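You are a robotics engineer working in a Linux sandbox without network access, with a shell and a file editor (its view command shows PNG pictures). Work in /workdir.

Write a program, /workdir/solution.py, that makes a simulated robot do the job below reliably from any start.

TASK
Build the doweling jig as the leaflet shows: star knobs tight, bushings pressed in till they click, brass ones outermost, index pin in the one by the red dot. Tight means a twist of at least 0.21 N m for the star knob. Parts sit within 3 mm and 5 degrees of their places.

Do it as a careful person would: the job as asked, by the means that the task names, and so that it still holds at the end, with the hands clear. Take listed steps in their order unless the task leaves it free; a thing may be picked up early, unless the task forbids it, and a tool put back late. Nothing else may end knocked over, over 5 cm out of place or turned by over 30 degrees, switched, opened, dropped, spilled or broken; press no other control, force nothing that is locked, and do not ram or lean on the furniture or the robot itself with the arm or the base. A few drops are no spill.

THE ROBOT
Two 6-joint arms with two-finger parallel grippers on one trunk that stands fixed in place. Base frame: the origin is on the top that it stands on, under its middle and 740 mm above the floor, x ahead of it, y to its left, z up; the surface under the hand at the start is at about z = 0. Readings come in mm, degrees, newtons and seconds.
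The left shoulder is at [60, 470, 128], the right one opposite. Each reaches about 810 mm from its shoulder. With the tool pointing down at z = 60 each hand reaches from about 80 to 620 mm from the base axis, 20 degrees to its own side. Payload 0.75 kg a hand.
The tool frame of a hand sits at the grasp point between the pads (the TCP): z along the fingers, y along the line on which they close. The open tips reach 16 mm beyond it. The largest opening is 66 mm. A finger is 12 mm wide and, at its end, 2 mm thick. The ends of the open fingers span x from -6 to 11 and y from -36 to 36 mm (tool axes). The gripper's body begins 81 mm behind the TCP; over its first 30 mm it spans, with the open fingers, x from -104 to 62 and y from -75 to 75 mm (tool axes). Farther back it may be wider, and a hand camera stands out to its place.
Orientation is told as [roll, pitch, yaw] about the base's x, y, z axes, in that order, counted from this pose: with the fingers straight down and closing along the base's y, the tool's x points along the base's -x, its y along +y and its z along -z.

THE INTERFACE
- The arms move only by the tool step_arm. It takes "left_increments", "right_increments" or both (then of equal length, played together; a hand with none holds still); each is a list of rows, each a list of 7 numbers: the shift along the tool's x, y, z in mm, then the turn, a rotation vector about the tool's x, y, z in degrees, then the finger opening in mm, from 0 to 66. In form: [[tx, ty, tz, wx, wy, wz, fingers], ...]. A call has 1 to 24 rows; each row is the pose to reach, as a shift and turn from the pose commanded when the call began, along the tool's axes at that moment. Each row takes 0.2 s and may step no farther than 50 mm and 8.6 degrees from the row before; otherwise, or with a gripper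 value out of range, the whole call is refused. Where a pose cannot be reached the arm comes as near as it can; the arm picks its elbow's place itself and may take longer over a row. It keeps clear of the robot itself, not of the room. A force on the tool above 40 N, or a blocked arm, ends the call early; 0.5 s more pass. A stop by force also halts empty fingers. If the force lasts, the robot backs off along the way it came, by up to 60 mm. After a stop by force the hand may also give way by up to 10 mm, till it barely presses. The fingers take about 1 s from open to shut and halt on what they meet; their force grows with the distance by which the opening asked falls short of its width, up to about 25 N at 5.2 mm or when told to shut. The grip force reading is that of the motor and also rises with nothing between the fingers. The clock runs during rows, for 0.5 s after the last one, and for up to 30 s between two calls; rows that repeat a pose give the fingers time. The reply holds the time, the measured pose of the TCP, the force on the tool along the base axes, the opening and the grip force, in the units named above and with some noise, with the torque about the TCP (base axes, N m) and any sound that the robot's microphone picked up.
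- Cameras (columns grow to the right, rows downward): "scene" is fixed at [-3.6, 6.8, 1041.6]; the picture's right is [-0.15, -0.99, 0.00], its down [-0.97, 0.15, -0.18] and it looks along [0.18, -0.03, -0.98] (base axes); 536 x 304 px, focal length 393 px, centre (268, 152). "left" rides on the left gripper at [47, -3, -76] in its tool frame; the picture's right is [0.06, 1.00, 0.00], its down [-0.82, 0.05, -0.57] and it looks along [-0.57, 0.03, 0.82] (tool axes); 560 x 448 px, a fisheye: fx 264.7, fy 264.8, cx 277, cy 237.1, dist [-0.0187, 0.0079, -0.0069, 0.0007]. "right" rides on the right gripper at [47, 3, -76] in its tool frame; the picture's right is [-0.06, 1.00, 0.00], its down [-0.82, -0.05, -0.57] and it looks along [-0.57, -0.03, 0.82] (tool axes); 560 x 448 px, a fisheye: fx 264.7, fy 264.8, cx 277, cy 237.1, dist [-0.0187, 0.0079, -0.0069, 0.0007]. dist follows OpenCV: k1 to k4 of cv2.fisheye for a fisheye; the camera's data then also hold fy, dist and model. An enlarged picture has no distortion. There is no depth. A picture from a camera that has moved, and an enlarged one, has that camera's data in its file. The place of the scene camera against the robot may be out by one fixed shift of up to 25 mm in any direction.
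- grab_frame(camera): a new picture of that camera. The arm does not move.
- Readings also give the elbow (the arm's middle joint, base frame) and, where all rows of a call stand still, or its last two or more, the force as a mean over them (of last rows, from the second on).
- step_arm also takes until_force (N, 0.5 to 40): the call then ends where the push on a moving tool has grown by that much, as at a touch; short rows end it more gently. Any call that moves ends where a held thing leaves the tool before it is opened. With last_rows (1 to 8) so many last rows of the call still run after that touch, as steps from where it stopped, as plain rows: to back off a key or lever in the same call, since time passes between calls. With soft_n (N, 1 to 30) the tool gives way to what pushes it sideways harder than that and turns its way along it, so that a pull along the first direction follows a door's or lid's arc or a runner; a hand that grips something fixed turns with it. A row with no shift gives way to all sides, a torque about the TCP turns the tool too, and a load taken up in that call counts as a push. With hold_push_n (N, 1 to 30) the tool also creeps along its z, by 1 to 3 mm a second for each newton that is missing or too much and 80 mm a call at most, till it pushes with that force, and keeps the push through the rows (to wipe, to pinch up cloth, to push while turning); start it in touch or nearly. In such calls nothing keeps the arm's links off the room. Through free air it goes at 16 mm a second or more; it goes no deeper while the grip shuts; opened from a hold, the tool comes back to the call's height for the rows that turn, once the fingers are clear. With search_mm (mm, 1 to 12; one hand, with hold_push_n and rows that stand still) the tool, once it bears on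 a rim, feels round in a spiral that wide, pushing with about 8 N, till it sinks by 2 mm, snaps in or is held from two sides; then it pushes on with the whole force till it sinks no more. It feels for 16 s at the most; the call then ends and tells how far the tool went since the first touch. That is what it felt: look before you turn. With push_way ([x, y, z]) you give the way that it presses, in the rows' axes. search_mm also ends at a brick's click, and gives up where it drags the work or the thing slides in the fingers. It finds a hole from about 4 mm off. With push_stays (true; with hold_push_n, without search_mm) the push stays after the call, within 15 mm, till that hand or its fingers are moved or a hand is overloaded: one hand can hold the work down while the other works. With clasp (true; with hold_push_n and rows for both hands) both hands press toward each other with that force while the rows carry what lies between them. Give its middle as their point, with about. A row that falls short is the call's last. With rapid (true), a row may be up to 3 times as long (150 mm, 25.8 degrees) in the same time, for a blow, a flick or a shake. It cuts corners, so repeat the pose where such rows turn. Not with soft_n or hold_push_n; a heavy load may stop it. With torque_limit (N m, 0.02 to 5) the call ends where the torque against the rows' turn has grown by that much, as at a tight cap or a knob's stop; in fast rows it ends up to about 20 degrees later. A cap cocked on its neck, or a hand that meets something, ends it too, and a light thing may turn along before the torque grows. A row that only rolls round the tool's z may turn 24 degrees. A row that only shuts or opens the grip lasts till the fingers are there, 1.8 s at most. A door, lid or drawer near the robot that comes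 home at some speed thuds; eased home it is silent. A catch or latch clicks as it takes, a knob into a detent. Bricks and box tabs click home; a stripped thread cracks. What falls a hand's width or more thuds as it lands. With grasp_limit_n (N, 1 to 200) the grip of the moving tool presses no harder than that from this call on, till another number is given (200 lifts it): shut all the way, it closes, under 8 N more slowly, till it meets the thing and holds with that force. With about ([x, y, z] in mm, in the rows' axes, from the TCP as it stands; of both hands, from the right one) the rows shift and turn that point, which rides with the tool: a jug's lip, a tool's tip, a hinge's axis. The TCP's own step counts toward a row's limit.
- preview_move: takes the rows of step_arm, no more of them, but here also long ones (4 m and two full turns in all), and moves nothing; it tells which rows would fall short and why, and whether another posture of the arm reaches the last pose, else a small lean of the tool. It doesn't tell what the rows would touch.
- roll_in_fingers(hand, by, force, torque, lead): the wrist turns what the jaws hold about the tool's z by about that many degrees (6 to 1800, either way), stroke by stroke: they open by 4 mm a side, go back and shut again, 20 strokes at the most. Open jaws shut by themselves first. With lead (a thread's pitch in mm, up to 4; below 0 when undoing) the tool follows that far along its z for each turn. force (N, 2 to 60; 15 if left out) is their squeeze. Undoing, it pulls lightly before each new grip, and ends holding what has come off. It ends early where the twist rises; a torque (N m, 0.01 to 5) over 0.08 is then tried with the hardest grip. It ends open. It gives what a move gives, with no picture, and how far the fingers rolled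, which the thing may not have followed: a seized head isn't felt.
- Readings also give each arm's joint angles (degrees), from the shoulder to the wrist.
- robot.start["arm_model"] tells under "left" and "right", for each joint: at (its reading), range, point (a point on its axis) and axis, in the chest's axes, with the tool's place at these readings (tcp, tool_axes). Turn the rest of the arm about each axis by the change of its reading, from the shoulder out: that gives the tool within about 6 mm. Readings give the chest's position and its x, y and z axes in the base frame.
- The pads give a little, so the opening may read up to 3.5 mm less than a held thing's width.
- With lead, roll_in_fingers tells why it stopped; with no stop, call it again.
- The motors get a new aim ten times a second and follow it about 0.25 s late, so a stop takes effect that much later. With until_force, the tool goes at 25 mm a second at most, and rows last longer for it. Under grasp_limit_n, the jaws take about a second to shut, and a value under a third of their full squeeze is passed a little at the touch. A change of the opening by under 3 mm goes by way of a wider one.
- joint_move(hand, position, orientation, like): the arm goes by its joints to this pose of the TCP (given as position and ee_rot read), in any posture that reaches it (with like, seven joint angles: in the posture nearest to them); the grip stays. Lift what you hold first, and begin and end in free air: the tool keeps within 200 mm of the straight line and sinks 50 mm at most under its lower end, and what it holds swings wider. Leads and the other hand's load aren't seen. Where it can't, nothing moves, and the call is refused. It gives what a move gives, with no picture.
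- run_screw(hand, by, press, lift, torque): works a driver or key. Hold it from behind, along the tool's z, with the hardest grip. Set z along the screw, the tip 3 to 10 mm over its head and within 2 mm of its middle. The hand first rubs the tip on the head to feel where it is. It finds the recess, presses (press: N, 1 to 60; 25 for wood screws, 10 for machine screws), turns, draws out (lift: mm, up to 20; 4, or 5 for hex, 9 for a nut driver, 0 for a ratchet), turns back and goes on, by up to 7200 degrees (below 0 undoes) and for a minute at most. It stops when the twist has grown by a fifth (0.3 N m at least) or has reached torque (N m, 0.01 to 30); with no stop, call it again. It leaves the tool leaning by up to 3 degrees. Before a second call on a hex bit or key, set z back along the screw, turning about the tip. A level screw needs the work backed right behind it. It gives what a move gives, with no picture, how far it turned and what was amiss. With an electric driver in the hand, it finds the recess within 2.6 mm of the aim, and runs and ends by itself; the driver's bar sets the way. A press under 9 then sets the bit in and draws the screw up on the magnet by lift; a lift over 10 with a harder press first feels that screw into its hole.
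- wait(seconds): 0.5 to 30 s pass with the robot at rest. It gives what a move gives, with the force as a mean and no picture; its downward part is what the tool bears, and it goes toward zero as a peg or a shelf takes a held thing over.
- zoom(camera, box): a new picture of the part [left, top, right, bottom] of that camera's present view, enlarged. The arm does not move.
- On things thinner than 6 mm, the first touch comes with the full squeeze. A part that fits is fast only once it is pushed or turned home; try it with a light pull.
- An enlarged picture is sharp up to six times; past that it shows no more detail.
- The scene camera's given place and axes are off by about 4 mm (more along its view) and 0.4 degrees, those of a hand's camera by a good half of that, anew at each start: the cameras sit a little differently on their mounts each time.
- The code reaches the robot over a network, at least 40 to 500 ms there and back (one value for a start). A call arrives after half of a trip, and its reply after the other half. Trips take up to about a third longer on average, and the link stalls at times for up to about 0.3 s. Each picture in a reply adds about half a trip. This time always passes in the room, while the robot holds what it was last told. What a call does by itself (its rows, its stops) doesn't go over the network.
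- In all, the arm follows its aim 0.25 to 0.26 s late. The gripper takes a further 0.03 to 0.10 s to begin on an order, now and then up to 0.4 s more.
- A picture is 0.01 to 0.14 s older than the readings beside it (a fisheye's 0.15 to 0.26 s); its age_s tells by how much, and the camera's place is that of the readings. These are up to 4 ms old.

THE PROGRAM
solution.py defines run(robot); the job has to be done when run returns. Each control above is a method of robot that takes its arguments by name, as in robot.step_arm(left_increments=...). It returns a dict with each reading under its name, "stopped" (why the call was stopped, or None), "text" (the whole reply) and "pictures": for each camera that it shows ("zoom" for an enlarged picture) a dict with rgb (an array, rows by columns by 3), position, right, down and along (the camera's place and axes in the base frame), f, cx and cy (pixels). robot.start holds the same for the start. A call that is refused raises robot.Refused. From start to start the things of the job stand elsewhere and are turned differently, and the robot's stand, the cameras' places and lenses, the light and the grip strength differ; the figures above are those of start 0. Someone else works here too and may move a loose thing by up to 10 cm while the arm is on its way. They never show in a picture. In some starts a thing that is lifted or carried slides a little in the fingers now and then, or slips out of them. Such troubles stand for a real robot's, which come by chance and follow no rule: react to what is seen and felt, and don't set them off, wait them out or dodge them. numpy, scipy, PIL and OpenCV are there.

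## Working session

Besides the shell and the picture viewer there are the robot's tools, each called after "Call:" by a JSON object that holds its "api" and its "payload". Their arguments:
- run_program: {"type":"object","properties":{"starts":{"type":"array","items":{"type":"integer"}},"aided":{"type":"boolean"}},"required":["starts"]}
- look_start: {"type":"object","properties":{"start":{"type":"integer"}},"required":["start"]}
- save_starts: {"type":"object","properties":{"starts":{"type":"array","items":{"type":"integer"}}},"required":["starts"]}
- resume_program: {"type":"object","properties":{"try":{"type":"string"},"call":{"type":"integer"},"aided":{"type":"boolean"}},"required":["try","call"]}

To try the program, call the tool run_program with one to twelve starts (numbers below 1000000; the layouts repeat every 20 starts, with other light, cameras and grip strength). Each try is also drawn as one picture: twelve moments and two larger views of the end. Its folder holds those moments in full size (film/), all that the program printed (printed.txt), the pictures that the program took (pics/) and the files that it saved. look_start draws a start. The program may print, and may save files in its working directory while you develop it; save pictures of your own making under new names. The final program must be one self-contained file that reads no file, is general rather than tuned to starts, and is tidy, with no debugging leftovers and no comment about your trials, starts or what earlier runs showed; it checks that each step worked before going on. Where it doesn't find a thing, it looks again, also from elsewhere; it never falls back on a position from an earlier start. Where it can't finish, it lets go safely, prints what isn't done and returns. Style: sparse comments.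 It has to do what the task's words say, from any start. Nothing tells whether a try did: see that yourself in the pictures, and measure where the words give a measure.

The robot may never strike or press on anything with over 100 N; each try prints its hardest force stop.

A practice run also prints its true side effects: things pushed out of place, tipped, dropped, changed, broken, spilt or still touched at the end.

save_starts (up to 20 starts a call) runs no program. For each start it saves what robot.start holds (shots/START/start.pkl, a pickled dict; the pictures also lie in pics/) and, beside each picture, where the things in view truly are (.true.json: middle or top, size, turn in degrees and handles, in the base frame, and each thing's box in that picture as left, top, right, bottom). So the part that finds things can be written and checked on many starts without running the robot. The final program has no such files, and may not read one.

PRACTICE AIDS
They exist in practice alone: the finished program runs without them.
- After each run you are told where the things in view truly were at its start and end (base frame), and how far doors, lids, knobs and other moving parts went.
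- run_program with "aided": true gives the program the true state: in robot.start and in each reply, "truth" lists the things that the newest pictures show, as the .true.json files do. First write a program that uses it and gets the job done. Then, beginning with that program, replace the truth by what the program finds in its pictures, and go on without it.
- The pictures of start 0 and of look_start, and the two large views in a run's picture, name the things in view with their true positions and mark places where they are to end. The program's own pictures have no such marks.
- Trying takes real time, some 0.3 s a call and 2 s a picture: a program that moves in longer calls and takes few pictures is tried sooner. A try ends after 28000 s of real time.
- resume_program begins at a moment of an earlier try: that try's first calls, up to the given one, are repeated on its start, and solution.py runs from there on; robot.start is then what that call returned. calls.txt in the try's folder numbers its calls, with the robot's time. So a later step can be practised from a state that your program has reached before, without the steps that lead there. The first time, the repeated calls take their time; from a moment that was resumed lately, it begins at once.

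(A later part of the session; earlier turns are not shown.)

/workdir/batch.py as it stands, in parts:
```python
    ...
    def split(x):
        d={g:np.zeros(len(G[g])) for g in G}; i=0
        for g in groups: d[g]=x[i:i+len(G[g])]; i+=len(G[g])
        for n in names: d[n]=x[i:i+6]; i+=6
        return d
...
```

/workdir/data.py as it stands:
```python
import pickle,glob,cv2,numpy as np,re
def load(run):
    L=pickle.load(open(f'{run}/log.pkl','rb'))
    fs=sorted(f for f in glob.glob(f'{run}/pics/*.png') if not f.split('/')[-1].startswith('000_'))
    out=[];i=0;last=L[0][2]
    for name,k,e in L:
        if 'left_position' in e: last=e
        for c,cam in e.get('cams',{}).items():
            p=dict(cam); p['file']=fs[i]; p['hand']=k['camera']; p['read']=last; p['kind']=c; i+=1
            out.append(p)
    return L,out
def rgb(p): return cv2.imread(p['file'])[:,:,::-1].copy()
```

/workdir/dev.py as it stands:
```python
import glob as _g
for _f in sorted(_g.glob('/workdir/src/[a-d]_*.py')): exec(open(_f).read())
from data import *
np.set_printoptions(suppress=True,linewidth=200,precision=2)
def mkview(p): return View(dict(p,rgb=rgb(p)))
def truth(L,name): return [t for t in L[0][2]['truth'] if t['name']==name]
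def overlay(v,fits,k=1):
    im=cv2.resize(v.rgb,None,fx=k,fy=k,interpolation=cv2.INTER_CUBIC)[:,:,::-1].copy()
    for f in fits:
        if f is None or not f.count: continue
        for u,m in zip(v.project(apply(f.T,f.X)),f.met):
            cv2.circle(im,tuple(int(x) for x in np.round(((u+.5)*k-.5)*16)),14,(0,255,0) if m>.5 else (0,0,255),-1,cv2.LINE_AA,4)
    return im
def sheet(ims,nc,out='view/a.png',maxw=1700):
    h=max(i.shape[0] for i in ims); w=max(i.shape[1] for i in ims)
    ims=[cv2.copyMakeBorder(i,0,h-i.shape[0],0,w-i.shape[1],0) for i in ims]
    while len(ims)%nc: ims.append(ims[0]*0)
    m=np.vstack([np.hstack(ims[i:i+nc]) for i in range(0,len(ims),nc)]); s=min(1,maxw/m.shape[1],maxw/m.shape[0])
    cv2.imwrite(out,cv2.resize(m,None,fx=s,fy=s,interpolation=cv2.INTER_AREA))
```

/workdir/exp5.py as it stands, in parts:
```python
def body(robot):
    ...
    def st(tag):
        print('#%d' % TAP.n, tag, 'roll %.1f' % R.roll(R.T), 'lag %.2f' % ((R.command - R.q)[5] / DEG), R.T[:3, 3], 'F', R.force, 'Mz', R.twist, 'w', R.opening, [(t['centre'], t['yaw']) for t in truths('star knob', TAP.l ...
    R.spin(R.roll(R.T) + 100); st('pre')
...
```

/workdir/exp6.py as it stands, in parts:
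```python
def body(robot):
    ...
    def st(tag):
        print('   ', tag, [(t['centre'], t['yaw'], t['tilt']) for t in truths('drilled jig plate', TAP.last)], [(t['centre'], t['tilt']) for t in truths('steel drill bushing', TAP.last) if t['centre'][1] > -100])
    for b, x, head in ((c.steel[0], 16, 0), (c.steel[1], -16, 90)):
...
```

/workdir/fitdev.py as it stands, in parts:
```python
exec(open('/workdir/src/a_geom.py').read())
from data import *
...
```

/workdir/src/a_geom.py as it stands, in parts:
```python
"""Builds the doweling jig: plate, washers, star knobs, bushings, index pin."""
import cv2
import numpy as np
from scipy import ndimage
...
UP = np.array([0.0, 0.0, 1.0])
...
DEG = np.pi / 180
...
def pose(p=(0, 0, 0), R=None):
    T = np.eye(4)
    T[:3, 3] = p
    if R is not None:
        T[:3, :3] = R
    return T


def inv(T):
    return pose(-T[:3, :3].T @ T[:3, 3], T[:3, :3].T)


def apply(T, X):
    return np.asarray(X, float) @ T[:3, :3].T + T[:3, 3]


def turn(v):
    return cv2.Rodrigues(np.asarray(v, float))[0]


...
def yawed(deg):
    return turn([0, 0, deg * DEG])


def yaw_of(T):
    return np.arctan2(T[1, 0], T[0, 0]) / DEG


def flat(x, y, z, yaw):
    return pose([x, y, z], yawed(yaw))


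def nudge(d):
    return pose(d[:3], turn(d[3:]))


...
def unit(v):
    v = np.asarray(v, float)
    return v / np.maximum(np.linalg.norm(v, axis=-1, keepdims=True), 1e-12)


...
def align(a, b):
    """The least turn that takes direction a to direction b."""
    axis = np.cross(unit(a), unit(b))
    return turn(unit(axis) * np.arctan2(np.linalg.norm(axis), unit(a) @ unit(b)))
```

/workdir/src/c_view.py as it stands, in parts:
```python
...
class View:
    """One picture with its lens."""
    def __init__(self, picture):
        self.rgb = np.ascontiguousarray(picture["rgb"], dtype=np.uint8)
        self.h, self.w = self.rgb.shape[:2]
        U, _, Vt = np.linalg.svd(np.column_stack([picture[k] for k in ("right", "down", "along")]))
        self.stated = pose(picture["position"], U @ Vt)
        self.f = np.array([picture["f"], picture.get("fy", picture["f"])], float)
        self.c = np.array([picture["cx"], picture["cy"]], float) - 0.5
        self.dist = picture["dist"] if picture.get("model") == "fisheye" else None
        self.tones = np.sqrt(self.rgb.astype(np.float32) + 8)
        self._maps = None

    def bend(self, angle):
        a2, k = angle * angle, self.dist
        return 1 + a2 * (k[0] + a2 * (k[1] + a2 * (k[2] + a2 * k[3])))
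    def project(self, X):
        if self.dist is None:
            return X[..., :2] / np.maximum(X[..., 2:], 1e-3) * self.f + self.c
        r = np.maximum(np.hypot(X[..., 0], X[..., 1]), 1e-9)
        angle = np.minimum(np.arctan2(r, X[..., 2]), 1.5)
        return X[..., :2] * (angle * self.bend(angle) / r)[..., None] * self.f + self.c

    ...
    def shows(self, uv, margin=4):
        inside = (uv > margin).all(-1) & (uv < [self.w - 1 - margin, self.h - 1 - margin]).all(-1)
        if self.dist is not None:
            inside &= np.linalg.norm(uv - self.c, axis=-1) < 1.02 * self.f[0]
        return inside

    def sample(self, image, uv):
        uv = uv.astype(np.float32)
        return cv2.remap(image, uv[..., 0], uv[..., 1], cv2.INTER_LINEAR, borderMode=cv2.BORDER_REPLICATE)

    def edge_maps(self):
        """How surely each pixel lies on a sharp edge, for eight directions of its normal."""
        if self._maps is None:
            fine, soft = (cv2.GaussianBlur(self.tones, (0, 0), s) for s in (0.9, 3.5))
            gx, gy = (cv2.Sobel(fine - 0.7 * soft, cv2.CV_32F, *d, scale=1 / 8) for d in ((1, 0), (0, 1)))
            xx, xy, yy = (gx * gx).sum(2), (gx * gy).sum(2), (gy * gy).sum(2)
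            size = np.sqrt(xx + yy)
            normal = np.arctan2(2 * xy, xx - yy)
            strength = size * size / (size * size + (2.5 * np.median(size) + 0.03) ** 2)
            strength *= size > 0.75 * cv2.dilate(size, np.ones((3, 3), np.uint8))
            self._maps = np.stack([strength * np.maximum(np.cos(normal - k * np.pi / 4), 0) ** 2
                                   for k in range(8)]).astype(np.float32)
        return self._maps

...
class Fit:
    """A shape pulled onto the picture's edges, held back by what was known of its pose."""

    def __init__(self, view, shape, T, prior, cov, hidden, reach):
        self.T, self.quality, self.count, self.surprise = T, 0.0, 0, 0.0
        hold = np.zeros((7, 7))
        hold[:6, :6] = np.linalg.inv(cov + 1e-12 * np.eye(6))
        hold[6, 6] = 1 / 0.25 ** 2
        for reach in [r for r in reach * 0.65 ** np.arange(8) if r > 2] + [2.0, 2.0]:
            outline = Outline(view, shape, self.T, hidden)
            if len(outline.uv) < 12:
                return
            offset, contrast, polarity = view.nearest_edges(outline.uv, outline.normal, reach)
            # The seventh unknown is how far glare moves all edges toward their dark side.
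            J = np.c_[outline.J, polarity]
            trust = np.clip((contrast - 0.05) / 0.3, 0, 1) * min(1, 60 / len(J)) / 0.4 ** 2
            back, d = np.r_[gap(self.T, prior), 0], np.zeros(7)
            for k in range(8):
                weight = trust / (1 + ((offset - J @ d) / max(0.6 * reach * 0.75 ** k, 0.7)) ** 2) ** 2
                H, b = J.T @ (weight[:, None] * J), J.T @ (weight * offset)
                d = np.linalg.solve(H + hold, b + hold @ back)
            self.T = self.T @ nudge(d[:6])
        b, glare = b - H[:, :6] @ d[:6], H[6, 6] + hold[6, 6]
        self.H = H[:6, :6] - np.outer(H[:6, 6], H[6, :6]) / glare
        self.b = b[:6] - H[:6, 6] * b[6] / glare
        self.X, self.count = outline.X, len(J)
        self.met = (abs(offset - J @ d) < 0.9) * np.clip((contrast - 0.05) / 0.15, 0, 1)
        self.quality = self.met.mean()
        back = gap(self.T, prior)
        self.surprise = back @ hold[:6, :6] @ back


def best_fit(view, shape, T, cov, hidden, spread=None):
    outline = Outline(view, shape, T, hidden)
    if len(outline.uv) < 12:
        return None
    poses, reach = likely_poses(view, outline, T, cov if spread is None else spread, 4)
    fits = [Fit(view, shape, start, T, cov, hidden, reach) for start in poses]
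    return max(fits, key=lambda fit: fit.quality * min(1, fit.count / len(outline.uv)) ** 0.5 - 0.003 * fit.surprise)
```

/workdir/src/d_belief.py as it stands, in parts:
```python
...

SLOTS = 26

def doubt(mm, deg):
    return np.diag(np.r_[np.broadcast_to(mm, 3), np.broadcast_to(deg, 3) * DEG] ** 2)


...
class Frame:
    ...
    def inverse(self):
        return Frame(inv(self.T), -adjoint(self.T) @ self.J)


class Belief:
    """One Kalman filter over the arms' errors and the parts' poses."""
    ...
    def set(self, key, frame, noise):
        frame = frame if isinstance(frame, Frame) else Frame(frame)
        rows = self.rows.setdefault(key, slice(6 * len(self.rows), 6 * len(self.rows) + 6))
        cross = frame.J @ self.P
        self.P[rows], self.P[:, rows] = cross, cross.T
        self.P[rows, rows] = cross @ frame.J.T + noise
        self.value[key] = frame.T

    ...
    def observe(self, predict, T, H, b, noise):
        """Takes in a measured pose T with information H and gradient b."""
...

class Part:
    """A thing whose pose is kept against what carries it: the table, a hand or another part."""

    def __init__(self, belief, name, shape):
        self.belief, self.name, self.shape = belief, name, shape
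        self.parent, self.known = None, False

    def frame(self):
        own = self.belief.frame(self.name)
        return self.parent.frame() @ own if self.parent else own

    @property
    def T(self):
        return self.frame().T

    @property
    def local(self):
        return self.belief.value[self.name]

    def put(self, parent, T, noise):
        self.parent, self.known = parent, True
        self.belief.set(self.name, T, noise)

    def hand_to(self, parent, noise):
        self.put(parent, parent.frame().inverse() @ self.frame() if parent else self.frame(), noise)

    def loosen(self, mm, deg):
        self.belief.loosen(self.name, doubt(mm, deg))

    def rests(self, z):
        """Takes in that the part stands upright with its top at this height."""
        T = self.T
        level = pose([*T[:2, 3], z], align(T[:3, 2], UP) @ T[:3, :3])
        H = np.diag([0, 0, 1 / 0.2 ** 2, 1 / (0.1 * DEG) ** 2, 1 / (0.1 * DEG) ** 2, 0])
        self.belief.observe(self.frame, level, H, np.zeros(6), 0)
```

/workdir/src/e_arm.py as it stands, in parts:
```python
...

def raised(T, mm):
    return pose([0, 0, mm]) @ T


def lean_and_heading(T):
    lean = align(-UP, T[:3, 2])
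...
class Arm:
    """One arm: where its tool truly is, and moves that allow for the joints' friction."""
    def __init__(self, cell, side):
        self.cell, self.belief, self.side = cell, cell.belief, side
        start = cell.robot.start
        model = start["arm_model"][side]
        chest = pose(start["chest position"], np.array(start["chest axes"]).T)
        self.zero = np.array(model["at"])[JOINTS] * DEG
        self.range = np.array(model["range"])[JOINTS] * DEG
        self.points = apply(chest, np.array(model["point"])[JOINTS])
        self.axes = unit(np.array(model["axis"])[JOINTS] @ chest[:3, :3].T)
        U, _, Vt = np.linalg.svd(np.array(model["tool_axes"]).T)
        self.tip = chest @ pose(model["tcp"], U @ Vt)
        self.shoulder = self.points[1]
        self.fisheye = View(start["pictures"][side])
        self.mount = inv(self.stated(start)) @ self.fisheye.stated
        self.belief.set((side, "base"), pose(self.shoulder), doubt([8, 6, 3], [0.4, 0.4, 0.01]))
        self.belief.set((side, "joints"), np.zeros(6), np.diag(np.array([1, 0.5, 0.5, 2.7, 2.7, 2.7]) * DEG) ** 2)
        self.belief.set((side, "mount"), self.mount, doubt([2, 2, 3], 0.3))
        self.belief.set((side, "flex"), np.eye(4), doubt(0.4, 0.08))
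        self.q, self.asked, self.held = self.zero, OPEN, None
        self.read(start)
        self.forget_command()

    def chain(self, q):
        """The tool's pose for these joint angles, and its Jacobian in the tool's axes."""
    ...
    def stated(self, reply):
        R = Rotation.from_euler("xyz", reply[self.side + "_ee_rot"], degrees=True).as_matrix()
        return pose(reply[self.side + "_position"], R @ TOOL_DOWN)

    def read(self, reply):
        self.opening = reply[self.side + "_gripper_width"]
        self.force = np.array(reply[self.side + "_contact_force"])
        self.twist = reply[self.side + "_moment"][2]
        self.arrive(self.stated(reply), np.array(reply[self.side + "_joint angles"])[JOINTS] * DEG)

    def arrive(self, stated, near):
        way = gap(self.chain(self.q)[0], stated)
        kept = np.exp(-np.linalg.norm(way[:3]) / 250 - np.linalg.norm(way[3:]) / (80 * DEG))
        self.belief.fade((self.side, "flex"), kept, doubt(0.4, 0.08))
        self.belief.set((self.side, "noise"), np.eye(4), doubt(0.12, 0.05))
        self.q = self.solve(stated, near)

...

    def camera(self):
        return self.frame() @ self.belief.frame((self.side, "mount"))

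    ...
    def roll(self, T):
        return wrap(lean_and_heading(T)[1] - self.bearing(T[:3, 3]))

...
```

```bash
cd /workdir; cp -r src src_v1; python - <<'E'
s=open('src/a_geom.py').read()
s=s.replace('import cv2\n','from dataclasses import dataclass\nfrom itertools import product\n\nimport cv2\n',1)
s=s.replace('''def flat(x, y, z, yaw):''','''def tilt_of(T):
    return np.arccos(np.clip(T[2, 2], -1, 1)) / DEG


def flat(x, y, z, yaw=0.0):''')
s=s.replace('''def nudge(d):''','''def raised(T, mm):
    return pose([0, 0, mm]) @ T


def nudge(d):''')
s+='''

def apart(A, B):
    return np.linalg.norm((A - B)[:2, 3])
'''
open('src/a_geom.py','w').write(s)
s=open('src/e_arm.py').read()
s=s.replace('''def raised(T, mm):
    return pose([0, 0, mm]) @ T


''','')
open('src/e_arm.py','w').write(s)
E
cat > src/b_shapes.py <<'E'


# ---------------------------------------------------------------- shapes

class Shape:
    """Edges to look for and solids that hide them or stand in the way, in a part's own frame."""

    def __init__(self):
        self.lines, self.loops, self.barrels = [], [], []
        self.boxes, self.drums = [], []

    def solid(self, lo, hi, at=np.eye(4)):
        self.boxes.append((np.array(lo, float), np.array(hi, float), inv(at)))
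        return self

    def box(self, lx, ly, z0, z1):
        corners = [(-lx / 2, -ly / 2), (lx / 2, -ly / 2), (lx / 2, ly / 2), (-lx / 2, ly / 2)]
        for a, b in zip(corners, corners[1:] + corners[:1]):
            self.lines += [((*a, z1), (*b, z1)), ((*a, z0), (*b, z0)), ((*a, z0), (*a, z1))]
        return self.solid((*corners[0], z0), (*corners[2], z1))

    def drum(self, x, y, r, z0, z1):
        self.drums.append((np.array([x, y], float), r, z0, z1))
        return self

    def rim(self, x, y, z, r, lobes=0.0, smooth=False):
        """A level ring; a smooth one shows only where it is the outline."""
        self.loops.append((np.array([x, y, z], float), r, lobes, smooth))
        return self

    def lathe(self, x, y, profile, smooth=()):
        """A turned part, given as (radius, height) from its foot up."""
        for r, z in profile:
            self.rim(x, y, z, r, smooth=z in smooth)
        for (r0, z0), (r1, z1) in zip(profile, profile[1:]):
            if z1 > z0:
                self.drum(x, y, min(r0, r1), z0, z1)
            if r0 == r1:
                self.barrels.append((np.array([x, y], float), r0, z0, z1))
        return self

    def edges(self, eye, step):
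        """Points and tangents about `step` mm apart, as seen from `eye`."""
        lines = list(self.lines)
        for c, r, z0, z1 in self.barrels:
            d = eye[:2] - c
            if np.linalg.norm(d) > r:
                half = np.arccos(r / np.linalg.norm(d))
                for a in np.arctan2(d[1], d[0]) + np.array([-half, half]):
                    p = c + r * np.array([np.cos(a), np.sin(a)])
                    lines.append(((*p, z0), (*p, z1)))
        X, T = [], []
        for a, b in lines:
            a, b = np.array(a, float), np.array(b, float)
            n = max(1, int(np.linalg.norm(b - a) / step))
            X.append(a + (np.arange(n)[:, None] + 0.5) / n * (b - a))
            T.append(np.tile(unit(b - a), (n, 1)))
        for c, r, lobes, smooth in self.loops:
            a = np.linspace(0, 2 * np.pi, max(12, int(2 * np.pi * r / step)), endpoint=False)
            if smooth:
                a = a[np.c_[np.cos(a), np.sin(a)] @ (eye - c)[:2] < r]
            out, along = np.c_[np.cos(a), np.sin(a), 0 * a], np.c_[-np.sin(a), np.cos(a), 0 * a]
            radius = (r + lobes * np.cos(6 * a))[:, None]
            X.append(c + radius * out)
            T.append(unit(radius * along - (6 * lobes * np.sin(6 * a))[:, None] * out))
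        return np.vstack(X), np.vstack(T)

    def cloud(self, step=12.0):
        return self.edges(1e4 * UP, step)[0]

    def hides(self, eye, X, slack=0.15):
        """Which of the points X lie behind this shape's solids."""
        d = X - eye + 1e-9
        hidden = np.zeros(len(X), bool)
        for lo, hi, T in self.boxes:
            t0, t1 = ((side - apply(T, eye)) / (d @ T[:3, :3].T) for side in (lo + slack, hi - slack))
            enter, leave = np.minimum(t0, t1).max(1), np.maximum(t0, t1).min(1)
            hidden |= (enter < leave) & (enter < 1) & (leave > 0)
        for c, r, z0, z1 in self.drums:
            o = eye[:2] - c
            a, b = (d[:, :2] ** 2).sum(1), d[:, :2] @ o
            root = np.sqrt(np.maximum(b * b - a * (o @ o - (r - slack) ** 2), 0))
            t0, t1 = (z0 + slack - eye[2]) / d[:, 2], (z1 - slack - eye[2]) / d[:, 2]
            enter = np.maximum((-b - root) / a, np.minimum(t0, t1))
            leave = np.minimum((-b + root) / a, np.maximum(t0, t1))
            hidden |= (enter < leave) & (enter < 1) & (leave > 0)
        return hidden

    def distance(self, X):
        """How far the points X lie outside the solids."""
        beyond = [np.maximum(lo - apply(T, X), apply(T, X) - hi) for lo, hi, T in self.boxes]
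        beyond += [np.stack([np.linalg.norm(X[..., :2] - c, axis=-1) - r,
                             np.maximum(z0 - X[..., 2], X[..., 2] - z1)], -1) for c, r, z0, z1 in self.drums]
        return np.min([np.linalg.norm(np.maximum(b, 0), axis=-1) + np.minimum(b.max(-1), 0) for b in beyond], 0)


# A part's frame sits in the middle of its top face (the fence's: of its wood).
FENCE_H, STUD_H, STUD_X = 30.0, 22.5, 108.0
PLATE_H, STUD_Y, SEAT_Y, DOT_X = 12.0, 11.0, -16.5, -100.0
STEEL_X, BRASS_X = (-16.0, 16.0, -48.0, 48.0), (80.0, -80.0)
HEAD_H, PIN_HEAD_H, PITCH = 9.0, 18.0, 1.25
PEGS_X, PEG_TOP = (-25.0, 25.0), 26.0
POCKETS = list(product((-75.0, -25.0, 25.0, 75.0), (-26.0, 26.0)))
TIP_Z, TIP_X = 16.0, (9.1, -0.9)


@dataclass(eq=False)
class Kind:
    """A sort of part: its height, its symmetry in degrees (0: round) and how it is gripped."""
    name: str
    shape: Shape
    height: float
    period: float = 0.0
    width: float = 0.0
    depth: float = 0.0
    draw: float = 8.0
    slop: float = 1.0


def fence_shape():
    shape = Shape().box(259.8, 35.8, 1 - FENCE_H, 0)
    for x in (-STUD_X, STUD_X):
        shape.lathe(x, 0, [(3.95, 0), (3.95, STUD_H - 1), (3.05, STUD_H)])
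    return shape


def plate_shape():
    shape = Shape().box(260, 58, -PLATE_H, 0).rim(DOT_X, SEAT_Y, 0, 5)
    for x in (-STUD_X, STUD_X):
        shape.rim(x, STUD_Y, 0, 4.3)
    for x in STEEL_X + BRASS_X:
        shape.rim(x, SEAT_Y, 0, 6.1)
    return shape


def knob_shape():
    shape = Shape().rim(0, 0, 0, 14.3, 1.08).rim(0, 0, -1.5, 16, 1.17, True).rim(0, 0, -11.4, 16, 1.17)
    return shape.drum(0, 0, 14.7, -11.4, -1.5).drum(0, 0, 13.2, -11.4, 0).drum(0, 0, 9, -24, -11.4)


def leaflet_shape(lean=22.0):
    """A leaning sheet on a stand; the frame sits in the middle of its front edge."""
    length, slope = 265 / np.cos(lean * DEG), pose(R=turn([0, lean * DEG, 0]))
    shape = Shape().solid((0, -210, 0), (60, 210, length), slope).solid((110, -210, 0), (193, 210, 120))
    corners = apply(slope, [(0, -210, 0), (0, 210, 0), (0, 210, length), (0, -210, length)])
    shape.lines = list(zip(corners, np.roll(corners, 1, 0)))
    return shape


def bushing_shape():
    profile = [(5.3, -21), (6, -20), (6, -HEAD_H), (8.5, -HEAD_H), (8.5, -0.8), (7.7, 0)]
    return Shape().lathe(0, 0, profile).rim(0, 0, 0, 5.0)


def pin_shape():
    profile = [(2.9, -47), (3.95, -46.2), (3.95, -PIN_HEAD_H), (7.5, 1 - PIN_HEAD_H), (7.5, -2.1), (6, 0)]
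    return Shape().lathe(0, 0, profile, smooth=[-2.1])


def washer_shape():
    return Shape().lathe(0, 0, [(12, -3.7), (12, -0.4), (11.6, 0)], smooth=[-0.4]).rim(0, 0, 0, 4.38)


FENCE = Kind("fence", fence_shape(), FENCE_H, 180, 36, 20)
PLATE = Kind("plate", plate_shape(), PLATE_H, 360, 58, 10, draw=25)
WASHER = Kind("washer", washer_shape(), 4, 0, 24, 5)
KNOB = Kind("star knob", knob_shape(), 24, 60, 30, 16)
BUSHING = Kind("bushing", bushing_shape(), 21, 0, 17, 7, draw=17)
PIN = Kind("index pin", pin_shape(), 47, 0, 15, 13, draw=36)
BLOCK = Kind("bushing block", Shape().box(200, 100, -35.5, 0), 36, 180)
BOARD = Kind("washer board", Shape().box(90, 40, -10, 0), 10, 180, slop=15)
LEAFLET = Kind("leaflet", leaflet_shape(), 0, 360, slop=40)
POLE = Shape().drum(0, 0, 48, 0, 55).drum(-4, 0, 36, 0, 115).solid((-90, -20, 110), (10, 20, 420))
ARM_BASE = Shape().drum(0, 0, 108, 0, 22).drum(0, 0, 68, 0, 150).solid((-200, -60, 0), (0, 60, 60))


def finger_lines(opening, side):
    """The outline of a fingertip as its own hand's camera sees it: flank, end, inner edge."""
    y = side * opening / 2
    front, back = np.array([TIP_X[0], y, TIP_Z]), np.array([TIP_X[1], y, TIP_Z])
    heel = front + [0, side * 1.9, 0]
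    flank, inner = np.array([0.197, side * 0.444, -1]), np.array([-0.349, side * 0.097, -1])
    return [(heel + 22 * flank, heel + 1.5 * flank), (front - [0.7, 0, 0], back + [0.7, 0, 0]),
            (back + 1.5 * inner, back + 35 * inner)]


def finger_shape(opening):
    shape = Shape()
    shape.lines = finger_lines(opening, -1) + finger_lines(opening, 1)
    return shape


def behind_fingers(eye, X, opening):
    """Which points, in the tool's frame, the fingers cover."""
    rays = unit(X - eye)
    hidden = np.zeros(len(X), bool)
    for side in (-1, 1):
        inside = np.array([3, side * (opening / 2 + 3), 0]) - eye
        covered = np.ones(len(X), bool)
        for a, b in finger_lines(opening, side):
            normal = unit(np.cross(a - eye, b - eye))
            covered &= rays @ normal * np.sign(inside @ normal) > -0.006
        hidden |= covered
    return hidden


def hand_cloud(opening):
    """Points on the fingers and on the gripper's body, in the tool's frame."""
    fingers = [(x, side * y, TIP_Z - s) for s in (0, 6, 13, 22, 34, 50, 70) for side in (-1, 1)
               for x in np.linspace(TIP_X[1] - 0.35 * min(s, 50), TIP_X[0] + 0.2 * s, 3)
               for y in (opening / 2, opening / 2 + 2 + 0.45 * min(s, 60))]
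    body = [(x, y, z) for x in np.linspace(-104, 62, 8) for y in np.linspace(-75, 75, 7) for z in (-81, -125)
            if x in (-104, 62) or abs(y) == 75]
    return np.array(fingers + body + [(60, 0, -70)])
E
python - <<'E'
s=open('/workdir/src/c_view.py').read()
s=s.replace('''        self._maps = None

''','''        self._maps = None
        self.arm, self.opening, self.white = None, 0.0, np.ones(3)

''',1)
s=s.replace('''    def edge_maps(self):''','''    def colours(self):
        """Brightness, yellowness and redness, with the camera's cast taken out."""
        rgb = cv2.GaussianBlur(self.rgb.astype(np.float32), (0, 0), 0.8)
        burnt = np.clip((rgb.min(2, keepdims=True) - 215) / 35, 0, 1)
        r, g, b = np.moveaxis(rgb / self.white ** (1 - burnt), 2, 0).astype(np.float32)
        yellow = (g - b) / (g + b + 20)
        return (r + g + b) / 3, yellow, (r - g) / (r + g + 20) - np.maximum(yellow, 0)

    def edge_maps(self):''',1)
open('/workdir/src/c_view.py','w').write(s)
s=open('/workdir/src/d_belief.py').read()
s=s.replace('SLOTS = 26','SLOTS = 27')
i=s.index('class Part:')
s=s[:i]+'''class Part:
    """A thing whose pose is kept against what carries it: the table, a hand or another part."""

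    def __init__(self, belief, kind, name):
        self.belief, self.kind, self.shape, self.name = belief, kind, kind.shape, name
        self.parent, self.known, self.last = None, False, None

    def frame(self):
        own = self.belief.frame(self)
        return self.parent.frame() @ own if self.parent else own

    @property
    def T(self):
        return self.frame().T

    @property
    def local(self):
        return self.belief.value[self]

    @property
    def root(self):
        """The part that has to move for this one to move."""
        return self.parent.root if isinstance(self.parent, Part) else self

    @property
    def placed(self):
        return self.known and self.root.known

    def cloud(self):
        return apply(self.T, self.shape.cloud())

    def put(self, parent, T, noise):
        self.parent, self.known = parent, True
        self.belief.set(self, T, noise)

    def hand_to(self, parent, noise):
        self.put(parent, parent.frame().inverse() @ self.frame() if parent else self.frame(), noise)

    def lose(self):
        if self.known:
            self.last = self.T
            self.hand_to(None, doubt(1, 1))
        self.known = False

    def loosen(self, mm, deg):
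        self.belief.loosen(self, doubt(mm, deg))

    def rests(self):
        """Takes in that the part stands upright on the table."""
        T = self.T
        level = pose([*T[:2, 3], self.kind.height], align(T[:3, 2], UP) @ T[:3, :3])
        H = np.diag([0, 0, 1 / 0.2 ** 2, 1 / (0.1 * DEG) ** 2, 1 / (0.1 * DEG) ** 2, 0])
        self.belief.observe(self.frame, level, H, np.zeros(6), 0)
'''
open('/workdir/src/d_belief.py','w').write(s)
E
```

```text
(no output)
```

```bash
cd /workdir; cat > src/f_cell.py <<'E'


# ---------------------------------------------------------------- the cell

NUDGED = doubt([4, 4, 0.05], [0.02, 0.02, 3])
SLID = doubt([2.5, 0.4, 2.5], [1.5, 7, 3])


class Cell:
    """The robot, its cameras and the parts."""

    def __init__(self, robot):
        self.robot, self.belief, self.parts = robot, Belief(), []
        self.left, self.right = self.arms = [Arm(self, side) for side in ("left", "right")]
        self.fixtures = [(POLE, np.eye(4))] + [(ARM_BASE, flat(*arm.shoulder[:2], 0)) for arm in self.arms]
        self.wall, self.clicks = self.right.shoulder[1] - 85, 0

    def add(self, kind, name=None):
        self.parts.append(Part(self.belief, kind, name or kind.name))
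        return self.parts[-1]

    def solids(self, skip=()):
        return self.fixtures + [(part.shape, part.T) for part in self.parts if part.placed and part not in skip]

    def call(self, name, **arguments):
        reply = getattr(self.robot, name)(**arguments)
        if "left_position" in reply:
            for arm in self.arms:
                arm.read(reply)
            heard = reply["text"].partition("heard:")[2].partition("\n")[0]
            self.clicks += "snap" in heard or "click" in heard
        return reply

    def picture(self, arm, around=None):
        """A picture from a hand: the whole view, or one enlarged to hold these points."""
        if around is None:
            view = View(self.call("grab_frame", camera=arm.side)["pictures"][arm.side])
        else:
            lens = arm.fisheye
            uv = lens.project(apply(inv(arm.camera().T), around))
            half = np.clip(np.ptp(uv, axis=0).max() / 2 + 12, 48, 200)
            middle = np.clip((uv.min(0) + uv.max(0)) / 2, half, np.array([lens.w, lens.h]) - half)
            box = [int(x) for x in (*(middle - half), *(middle + half))]
            view = View(self.call("zoom", camera=arm.side, box=box)["pictures"]["zoom"])
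        arm.arrive(view.stated @ inv(arm.mount), arm.q)
        view.arm, view.q, view.white = arm, arm.q, arm.white
        view.opening = arm.opening + (1.5 if arm.held else 0)
        return view

    def screen(self, view, skip=(), slack=-0.3):
        """A test for points, in the camera's frame, that the fingers or other things cover."""
        camera, mount = view.arm.camera(view.q).T, self.belief.value[view.arm.side, "mount"]
        others = [(shape, inv(T) @ camera) for shape, T in self.solids(skip)]

        def hidden(X):
            covered = behind_fingers(mount[:3, 3], apply(mount, X), view.opening)
            for shape, T in others:
                covered |= shape.hides(T[:3, 3], apply(T, X), slack)
            return covered
        return hidden

    def take_in(self, view, part, fit):
        self.belief.observe(lambda: view.arm.camera().inverse() @ part.frame(), fit.T, fit.H, fit.b,
                            doubt(0.1, 0.03) * part.kind.slop ** 2)

    def match(self, view, part, upset=None, least=0.5):
        """Refines a part's pose, allowing for an `upset` of it. False: it isn't there; None: it is out of view."""
        guess, hidden = view.arm.camera().inverse() @ part.frame(), self.screen(view, [part])
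        cov = self.belief.cov(guess) + doubt(0.25, 0.05) + doubt(0.1, 0.03) * part.kind.slop ** 2
        fit = best_fit(view, part.shape, guess.T, cov, hidden)
        if fit is None:
            return None
        if upset is not None and (fit.quality < 0.88 or fit.surprise > 15):
            moves = guess.J[:, self.belief.rows[part.root]]
            other = best_fit(view, part.shape, guess.T, cov + moves @ upset @ moves.T, hidden)
            if other.bears_out(least) and other.merit > fit.merit + 0.05:
                self.belief.loosen(part.root, upset)
                fit = other
        if fit.bears_out(least):
            self.take_in(view, part, fit)
        return fit.bears_out(least)

    def trial(self, view, kind, guess, noise, aimed, skip=()):
        """Fits a shape at a guessed frame whose bearing in this view is good to `aimed` mm."""
        seen = view.arm.camera().inverse() @ guess
        cov = self.belief.cov(seen) + noise
        ray, H = unit(inv(seen.T)[:3, 3]), np.zeros((6, 6))
        H[:3, :3] = (np.eye(3) - np.outer(ray, ray)) / aimed ** 2
        return best_fit(view, kind.shape, seen.T, cov, self.screen(view, skip), np.linalg.inv(np.linalg.inv(cov) + H))

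    def find_fingers(self, view):
        """Learns from the fingertips how the camera sits on its hand."""
        def predict():
            return self.belief.frame((view.arm.side, "mount")).inverse()
        guess = predict()
        fit = best_fit(view, finger_shape(view.opening), guess.T, self.belief.cov(guess) + doubt(0.2, 0.05),
                       lambda X: np.zeros(len(X), bool))
        if fit is not None and fit.bears_out(0.5):
            self.belief.observe(predict, fit.T, fit.H, fit.b, doubt(0.25, 0.3))
E
cat > src/g_search.py <<'E'


# ---------------------------------------------------------------- finding things

def ring(lx, ly, z, step):
    return Shape().box(lx, ly, z, z).edges(UP, step)[0][::2]


def grid(xs, ys, z):
    return np.stack(np.meshgrid(xs, ys, [z], indexing="ij"), -1)[:, :, 0]


def peaks(score, size, least, count):
    found = np.argwhere((score == ndimage.maximum_filter(score, size)) & (score > least))
    return sorted(map(tuple, found), key=lambda index: -score[index])[:count]


class Scan:
    """A wide picture, searched for what the known things do not explain."""

    def __init__(self, cell, view):
        self.cell, self.view = cell, view
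        self.bright, self.yellow, self.red = view.colours()
        self.wood, self.brown = np.clip(self.yellow / 0.06, -1, 1), np.clip(self.red / 0.08, -1, 1)
        self.refresh()

    def refresh(self):
        view = self.view
        self.camera = view.arm.camera(view.q).T
        uv = grid(np.arange(1, view.w, 4), np.arange(1, view.h, 4), 0)[..., :2].reshape(-1, 2)
        rays = view.rays(uv)
        sink = np.maximum(-rays @ self.camera[2, :3], 0.15)
        hidden = self.cell.screen(view, slack=-4)(rays * (self.camera[2, 3] / sink)[:, None])
        free = view.shows(uv, 6) & ~hidden & ((uv[:, 1] < 250) | (abs(uv[:, 0] - view.c[0]) < 150))
        free = cv2.erode(free.reshape(-1, len(range(1, view.h, 4))).T.astype(np.float32), np.ones((2, 2)))
        self.free = cv2.resize(free, (view.w, view.h), interpolation=cv2.INTER_NEAREST)

    def at(self, X, *features):
        """The features at these points of the room, and last whether the points are in sight."""
        image = np.dstack([feature * self.free for feature in features] + [self.free]).astype(np.float32)
        return self.view.sample(image, self.view.project(apply(inv(self.camera), X)))

    def hunt(self, feature, inside, outside, yaws, reach=480.0, step=4.0):
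        """The places where the feature is high at the inside points and low at the outside ones."""
        pad, half = int(np.linalg.norm(outside[:, :2], axis=1).max() / step) + 2, int(reach / step)
        xs, ys = (c + step * np.arange(-half - pad, half + pad + 1) for c in self.camera[:2, 3])
        layers = {z: self.at(grid(xs, ys, z), feature) for z in {*inside[:, 2], *outside[:, 2]}}
        n, scores = 2 * half + 1, []
        for yaw in yaws:
            score = 0
            for sign, points in ((1, inside), (-1, outside)):
                cells = np.rint(points @ yawed(yaw).T / step).astype(int) + pad
                total = sum(layers[z][i:i + n, j:j + n] for z, (i, j, _) in zip(points[:, 2], cells)) / len(points)
                score = score + np.where(total[..., 1] > 0.7, sign * total[..., 0] / (0.3 + 0.7 * total[..., 1]), -9)
            scores.append(score)
        scores = np.array(scores)
        return [flat(xs[i + pad], ys[j + pad], 0, yaws[scores[:, i, j].argmax()])
                for i, j in peaks(scores.max(0), 21, 0.6, 3)]

    def slabs(self, feature, lx, ly, top, turns=45):
        inside = np.vstack([ring(lx - 10, ly - 10, z, lx / 8) for z in (0.2 * top, 0.8 * top)])
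        outside = ring(lx + 12 + top, ly + 12 + top, top / 2, lx / 16)
        return self.hunt(feature, inside, outside, np.arange(turns) * 180 / turns)

    def leaflets(self):
        light = self.bright / np.median(self.bright[self.free > 0])
        paper = (np.clip((light - 1) / 0.25, -1, 1) + np.clip(self.yellow / 0.03 + 1, -1, 1)) / 2
        inside = np.array([(0.4 * z, y, z) for z in (8, 60, 130) for y in np.linspace(-200, 200, 9)])
        outside = np.array([(-14, y, 0) for y in np.linspace(-200, 200, 14)]
                           + [(0.4 * z, y, z) for z in (8, 60, 130) for y in (-235, -225, 225, 235)])
        return self.hunt(paper, inside, outside, np.arange(-30, 31, 3), 620, 6.0)

    def specks(self, z, count):
        """Small things on the table, each as a point on the ray to it."""
        xs, ys = (c + np.arange(-380, 381, 2.0) for c in self.camera[:2, 3])
        image = self.at(grid(xs, ys, z), 0.5 * np.log(self.bright + 10), 3 * self.yellow, 3 * self.red)
        score = 0
        for r in (3.5, 5.5, 8.0):
            inner, outer = cv2.GaussianBlur(image, (0, 0), 0.45 * r), cv2.GaussianBlur(image, (0, 0), 1.2)
            around = np.stack([np.roll(outer, np.rint((1.3 * r + 3) * np.array([np.cos(a), np.sin(a)])).astype(int),
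                                       (0, 1)) for a in np.arange(12) * np.pi / 6])
            seen = around[..., 3] > 0.97
            contrast = np.sort(np.where(seen, np.linalg.norm((around - inner)[..., :3], axis=-1), 9), 0)[2]
            bare = np.where(seen, around[..., 1], 0).sum(0) < 0.03 * seen.sum(0)
            score = np.maximum(score, contrast * (inner[..., 3] > 0.97) * (seen.sum(0) > 7) * bare)
        return [(np.array([xs[i], ys[j], z]), score[i, j]) for i, j in peaks(score, 17, 0.12, count)]
E
python - <<'E'
s=open('/workdir/src/c_view.py').read()
s=s.replace('''        self.T, self.quality, self.count, self.surprise = T, 0.0, 0, 0.0
''','''        self.T, self.quality, self.count, self.surprise, self.merit = T, 0.0, 0, 0.0, 0.0
''')
s=s.replace('''        self.surprise = back @ hold[:6, :6] @ back
''','''        self.surprise = back @ hold[:6, :6] @ back
        self.merit = self.quality * min(1, self.count / expected) ** 0.5 - 0.003 * self.surprise

    def bears_out(self, least):
        return self.quality >= least and self.surprise < 30
''')
s=s.replace('prior, cov, hidden, reach):','prior, cov, hidden, reach, expected):')
s=s.replace('''    fits = [Fit(view, shape, start, T, cov, hidden, reach) for start in poses]
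    return max(fits, key=lambda fit: fit.quality * min(1, fit.count / len(outline.uv)) ** 0.5 - 0.003 * fit.surprise)''','''    fits = [Fit(view, shape, start, T, cov, hidden, reach, len(outline.uv)) for start in poses]
    return max(fits, key=lambda fit: fit.merit)''')
s=s.replace('self.arm, self.opening, self.white = None, 0.0, np.ones(3)','self.arm, self.q, self.opening, self.white = None, None, 0.0, np.ones(3)')
open('/workdir/src/c_view.py','w').write(s)
s=open('/workdir/src/e_arm.py').read()
s=s.replace('''    def frame(self):
        belief, side = self.belief, self.side
        T, J = self.chain(self.q + belief.value[side, "joints"])''','''    def frame(self, q=None):
        belief, side = self.belief, self.side
        T, J = self.chain((self.q if q is None else q) + belief.value[side, "joints"])''')
s=s.replace('''    def camera(self):
        return self.frame() @''','''    def camera(self, q=None):
        return self.frame(q) @''')
s=s.replace('''        self.belief.set((side, "base")''','''        knuckles = np.vstack([self.fisheye.rgb[280:330, u:u + 40].reshape(-1, 3) for u in (20, 500)]).mean(0) + 1
        self.white = knuckles / knuckles.mean()
        self.belief.set((side, "base")''',1)
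s=s.replace('''        self.twist = reply[self.side + "_moment"][2]
        self.arrive(self.stated(reply), ''','''        self.twist = abs(reply[self.side + "_moment"] @ self.stated(reply)[:3, 2])
        self.arrive(self.stated(reply), ''')
open('/workdir/src/e_arm.py','w').write(s)
E
cat > replay.py <<'E'
import glob as _g, pickle, json, sys, time
for _f in sorted(_g.glob('/workdir/src/[a-g]_*.py')): exec(open(_f).read())
from data import *
exec(open('/workdir/dev.py').read().split('from data import *')[1])
class Fake:
    def __init__(s, run):
        s.L, s.P = load(run); s.start = dict(s.L[0][2]); s.i = 0
        s.start['pictures'] = {c: dict(p, rgb=cv2.imread(f'{run}/pics/000_{c}.png')[:, :, ::-1]) for c, p in s.start['cams0'].items()}
    def grab_frame(s, camera): return {'pictures': {camera: dict(s.cur, rgb=rgb(s.cur))}}
def views(run):
    f = Fake(run); c = Cell(f)
    for arm in c.arms:
        v = View(f.start['pictures'][arm.side]); v.arm, v.q, v.opening = arm, arm.q, arm.opening; c.find_fingers(v)
    yield c, f
    for p in f.P:
        for arm in c.arms: arm.read(p['read'])
        f.cur = p; yield c.picture(c.left if p['hand'] == 'left' else c.right)
def alltruth(f):
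    T = {}
    for n, k, e in f.L:
        for t in e.get('truth', []): T[t['name'], tuple(np.round(np.array(t['centre'][:2]) / 8))] = t
    return list(T.values())
E
cat > det1.py <<'E'
exec(open('replay.py').read())
NAMES={'fence':'beech jig fence','plate':'drilled jig plate','bushing block':'bushing block','leaflet':'leaflet'}
ims=[]
for run in sys.argv[1:]:
    g=views('runs/013_start'+run); c,f=next(g); TR=alltruth(f); t0=time.time()
    parts=[c.add(k) for k in (LEAFLET,LEAFLET,BLOCK,FENCE,PLATE,BOARD)]; out=[]
    for n,v in enumerate(g):
        v.fits=[]; line='%s%d'%(v.arm.side[0],n)
        for p in parts[2:5]+parts[:2]+parts[5:]:
            if p.known: ok=c.match(v,p); line+=' %s%s'%(p.name[:2],{True:'+',False:'!',None:''}[ok if ok is None else bool(ok)]) if ok is not None else ''
        s=Scan(c,v); tried=set()
        for p in parts:
            k=p.kind
            if p.known or k in tried: continue
            tried.add(k); noise=doubt([50,50,.2],[.1,.1,4])
            if k is LEAFLET: G=s.leaflets(); noise=doubt([50,50,2],[.5,1.5,4])
            elif k is PLATE: G=[raised(T,21) for T in s.slabs(s.brown,260,58,22)]; noise=doubt([50,50,4],[6,2.5,4])
            else: G=[raised(T,k.height) for T in s.slabs(s.wood,*(k.shape.boxes[0][1][:2]*2),k.height)]
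            for T in G:
                F=[(c.trial(v,k,T@flat(0,0,0,a),noise,5),a) for a in ((0,180) if k is PLATE else (0,))]
                F=[x for x in F if x[0]]
                if not F: continue
                fit,a=max(F,key=lambda x:x[0].merit); v.fits.append(fit)
                line+=' [%s %.0f,%.0f q%s n%d]'%(p.name[:2],*T[:2,3],'/'.join('%.2f'%x[0].quality for x in F),fit.count)
                if fit.bears_out(.62):
                    p.put(None,T@flat(0,0,0,a),noise); c.take_in(v,p,fit); s.refresh(); break
        out.append(line)
        if v.fits: ims.append(overlay(v,v.fits))
    print(run,' | '.join(out))
    print('   ',[(p.name[:5],p.T[:3,3].round().tolist(),round(yaw_of(p.T))) for p in parts if p.known],'%.0fs'%(time.time()-t0))
    print('    T',[(t['name'][:5],t['centre'],t['yaw']) for t in TR if t['name'] in NAMES.values()])
sheet(ims[:12],4)
E
python det1.py 20 28
```

```text
20 r0 [le 679,-302 q0.62 n50] [le 679,-128 q0.60 n41] [le 169,-188 q0.44 n93] [bu 219,-298 q0.95 n107] [fe 109,-12 q0.36 n87] [fe 433,-136 q0.38 n86] [fe 197,52 q0.36 n88] [wa 149,56 q0.48 n30] [wa 513,-136 q0.57 n27] | r1 bu+ [le 465,223 q0.64 n39] [fe 260,61 q0.74 n138] [pl 307,204 q0.56/0.56 n164] [wa 195,204 q0.96 n24] | r2 bu+ fe+ | r3 bu+ fe+ wa+ | r4 bu+ fe+ le+ wa+ | r5 bu+ | l6 fe+ le! wa+ [pl 340,319 q0.97/0.63 n172] | l7 bu+ fe+ pl+ le+ wa+ [le 402,-20 q0.51 n59] [le 540,-224 q0.67 n53] | l8 fe+ pl+ le! wa+ | l9 fe+ pl+ le+ wa+ | l10 bu+ fe+ pl+ le+ le! wa+ | l11 fe+ pl+ le+ wa+
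    [('leafl', [471.0, 217.0, 1.0], -8), ('leafl', [475.0, -177.0, -0.0], 40), ('bushi', [221.0, -284.0, 36.0], 90), ('fence', [270.0, 55.0, 30.0], 13), ('plate', [349.0, 322.0, 20.0], 74), ('washe', [199.0, 224.0, 10.0], 90)] 4s
    T [('beech', [263.0, 62.0, 26.0], -167.0), ('drill', [339.0, 330.0, 14.0], 75.0), ('leafl', [540.0, 86.0, 133.0], -97.0), ('bushi', [214.0, -280.0, 18.0], -89.0)]
28 r0 [le 732,-339 q0.92 n36] [bu 369,-395 q0.97 n69] [fe 243,69 q0.55 n81] [wa 239,65 q0.85 n27] | r1 bu+ le+ wa+ [le 319,-136 q0.50 n92] [le 373,-16 q0.52 n83] [le 511,158 q0.54 n46] [fe 353,-84 q0.88 n147] [pl 216,200 q0.67/0.59 n164] | r2 bu+ fe+ | r3 bu+ fe+ pl+ wa+ | r4 bu+ fe+ pl+ le! wa+ [le 481,-93 q0.63 n56] | r5 bu+ fe+ le+ | l6 pl+ le! wa! | l7 bu+ fe! pl+ le+ wa! | l8 fe+ pl+ wa! | l9 fe! pl+ wa! | l10 fe! pl+ le+ wa! | l11 fe! pl+ le+ wa!
    [('leafl', [753.0, -389.0, -2.0], 2), ('leafl', [475.0, -83.0, 1.0], 1), ('bushi', [342.0, -386.0, 36.0], 96), ('fence', [340.0, -74.0, 30.0], 81), ('plate', [182.0, 204.0, 20.0], 163), ('washe', [228.0, 86.0, 10.0], 90)] 3s
    T [('beech', [351.0, -80.0, 26.0], 81.0), ('drill', [164.0, 208.0, 11.0], 163.0), ('bushi', [353.0, -392.0, 18.0], -84.0), ('leafl', [562.0, -30.0, 133.0], -89.0)]
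```

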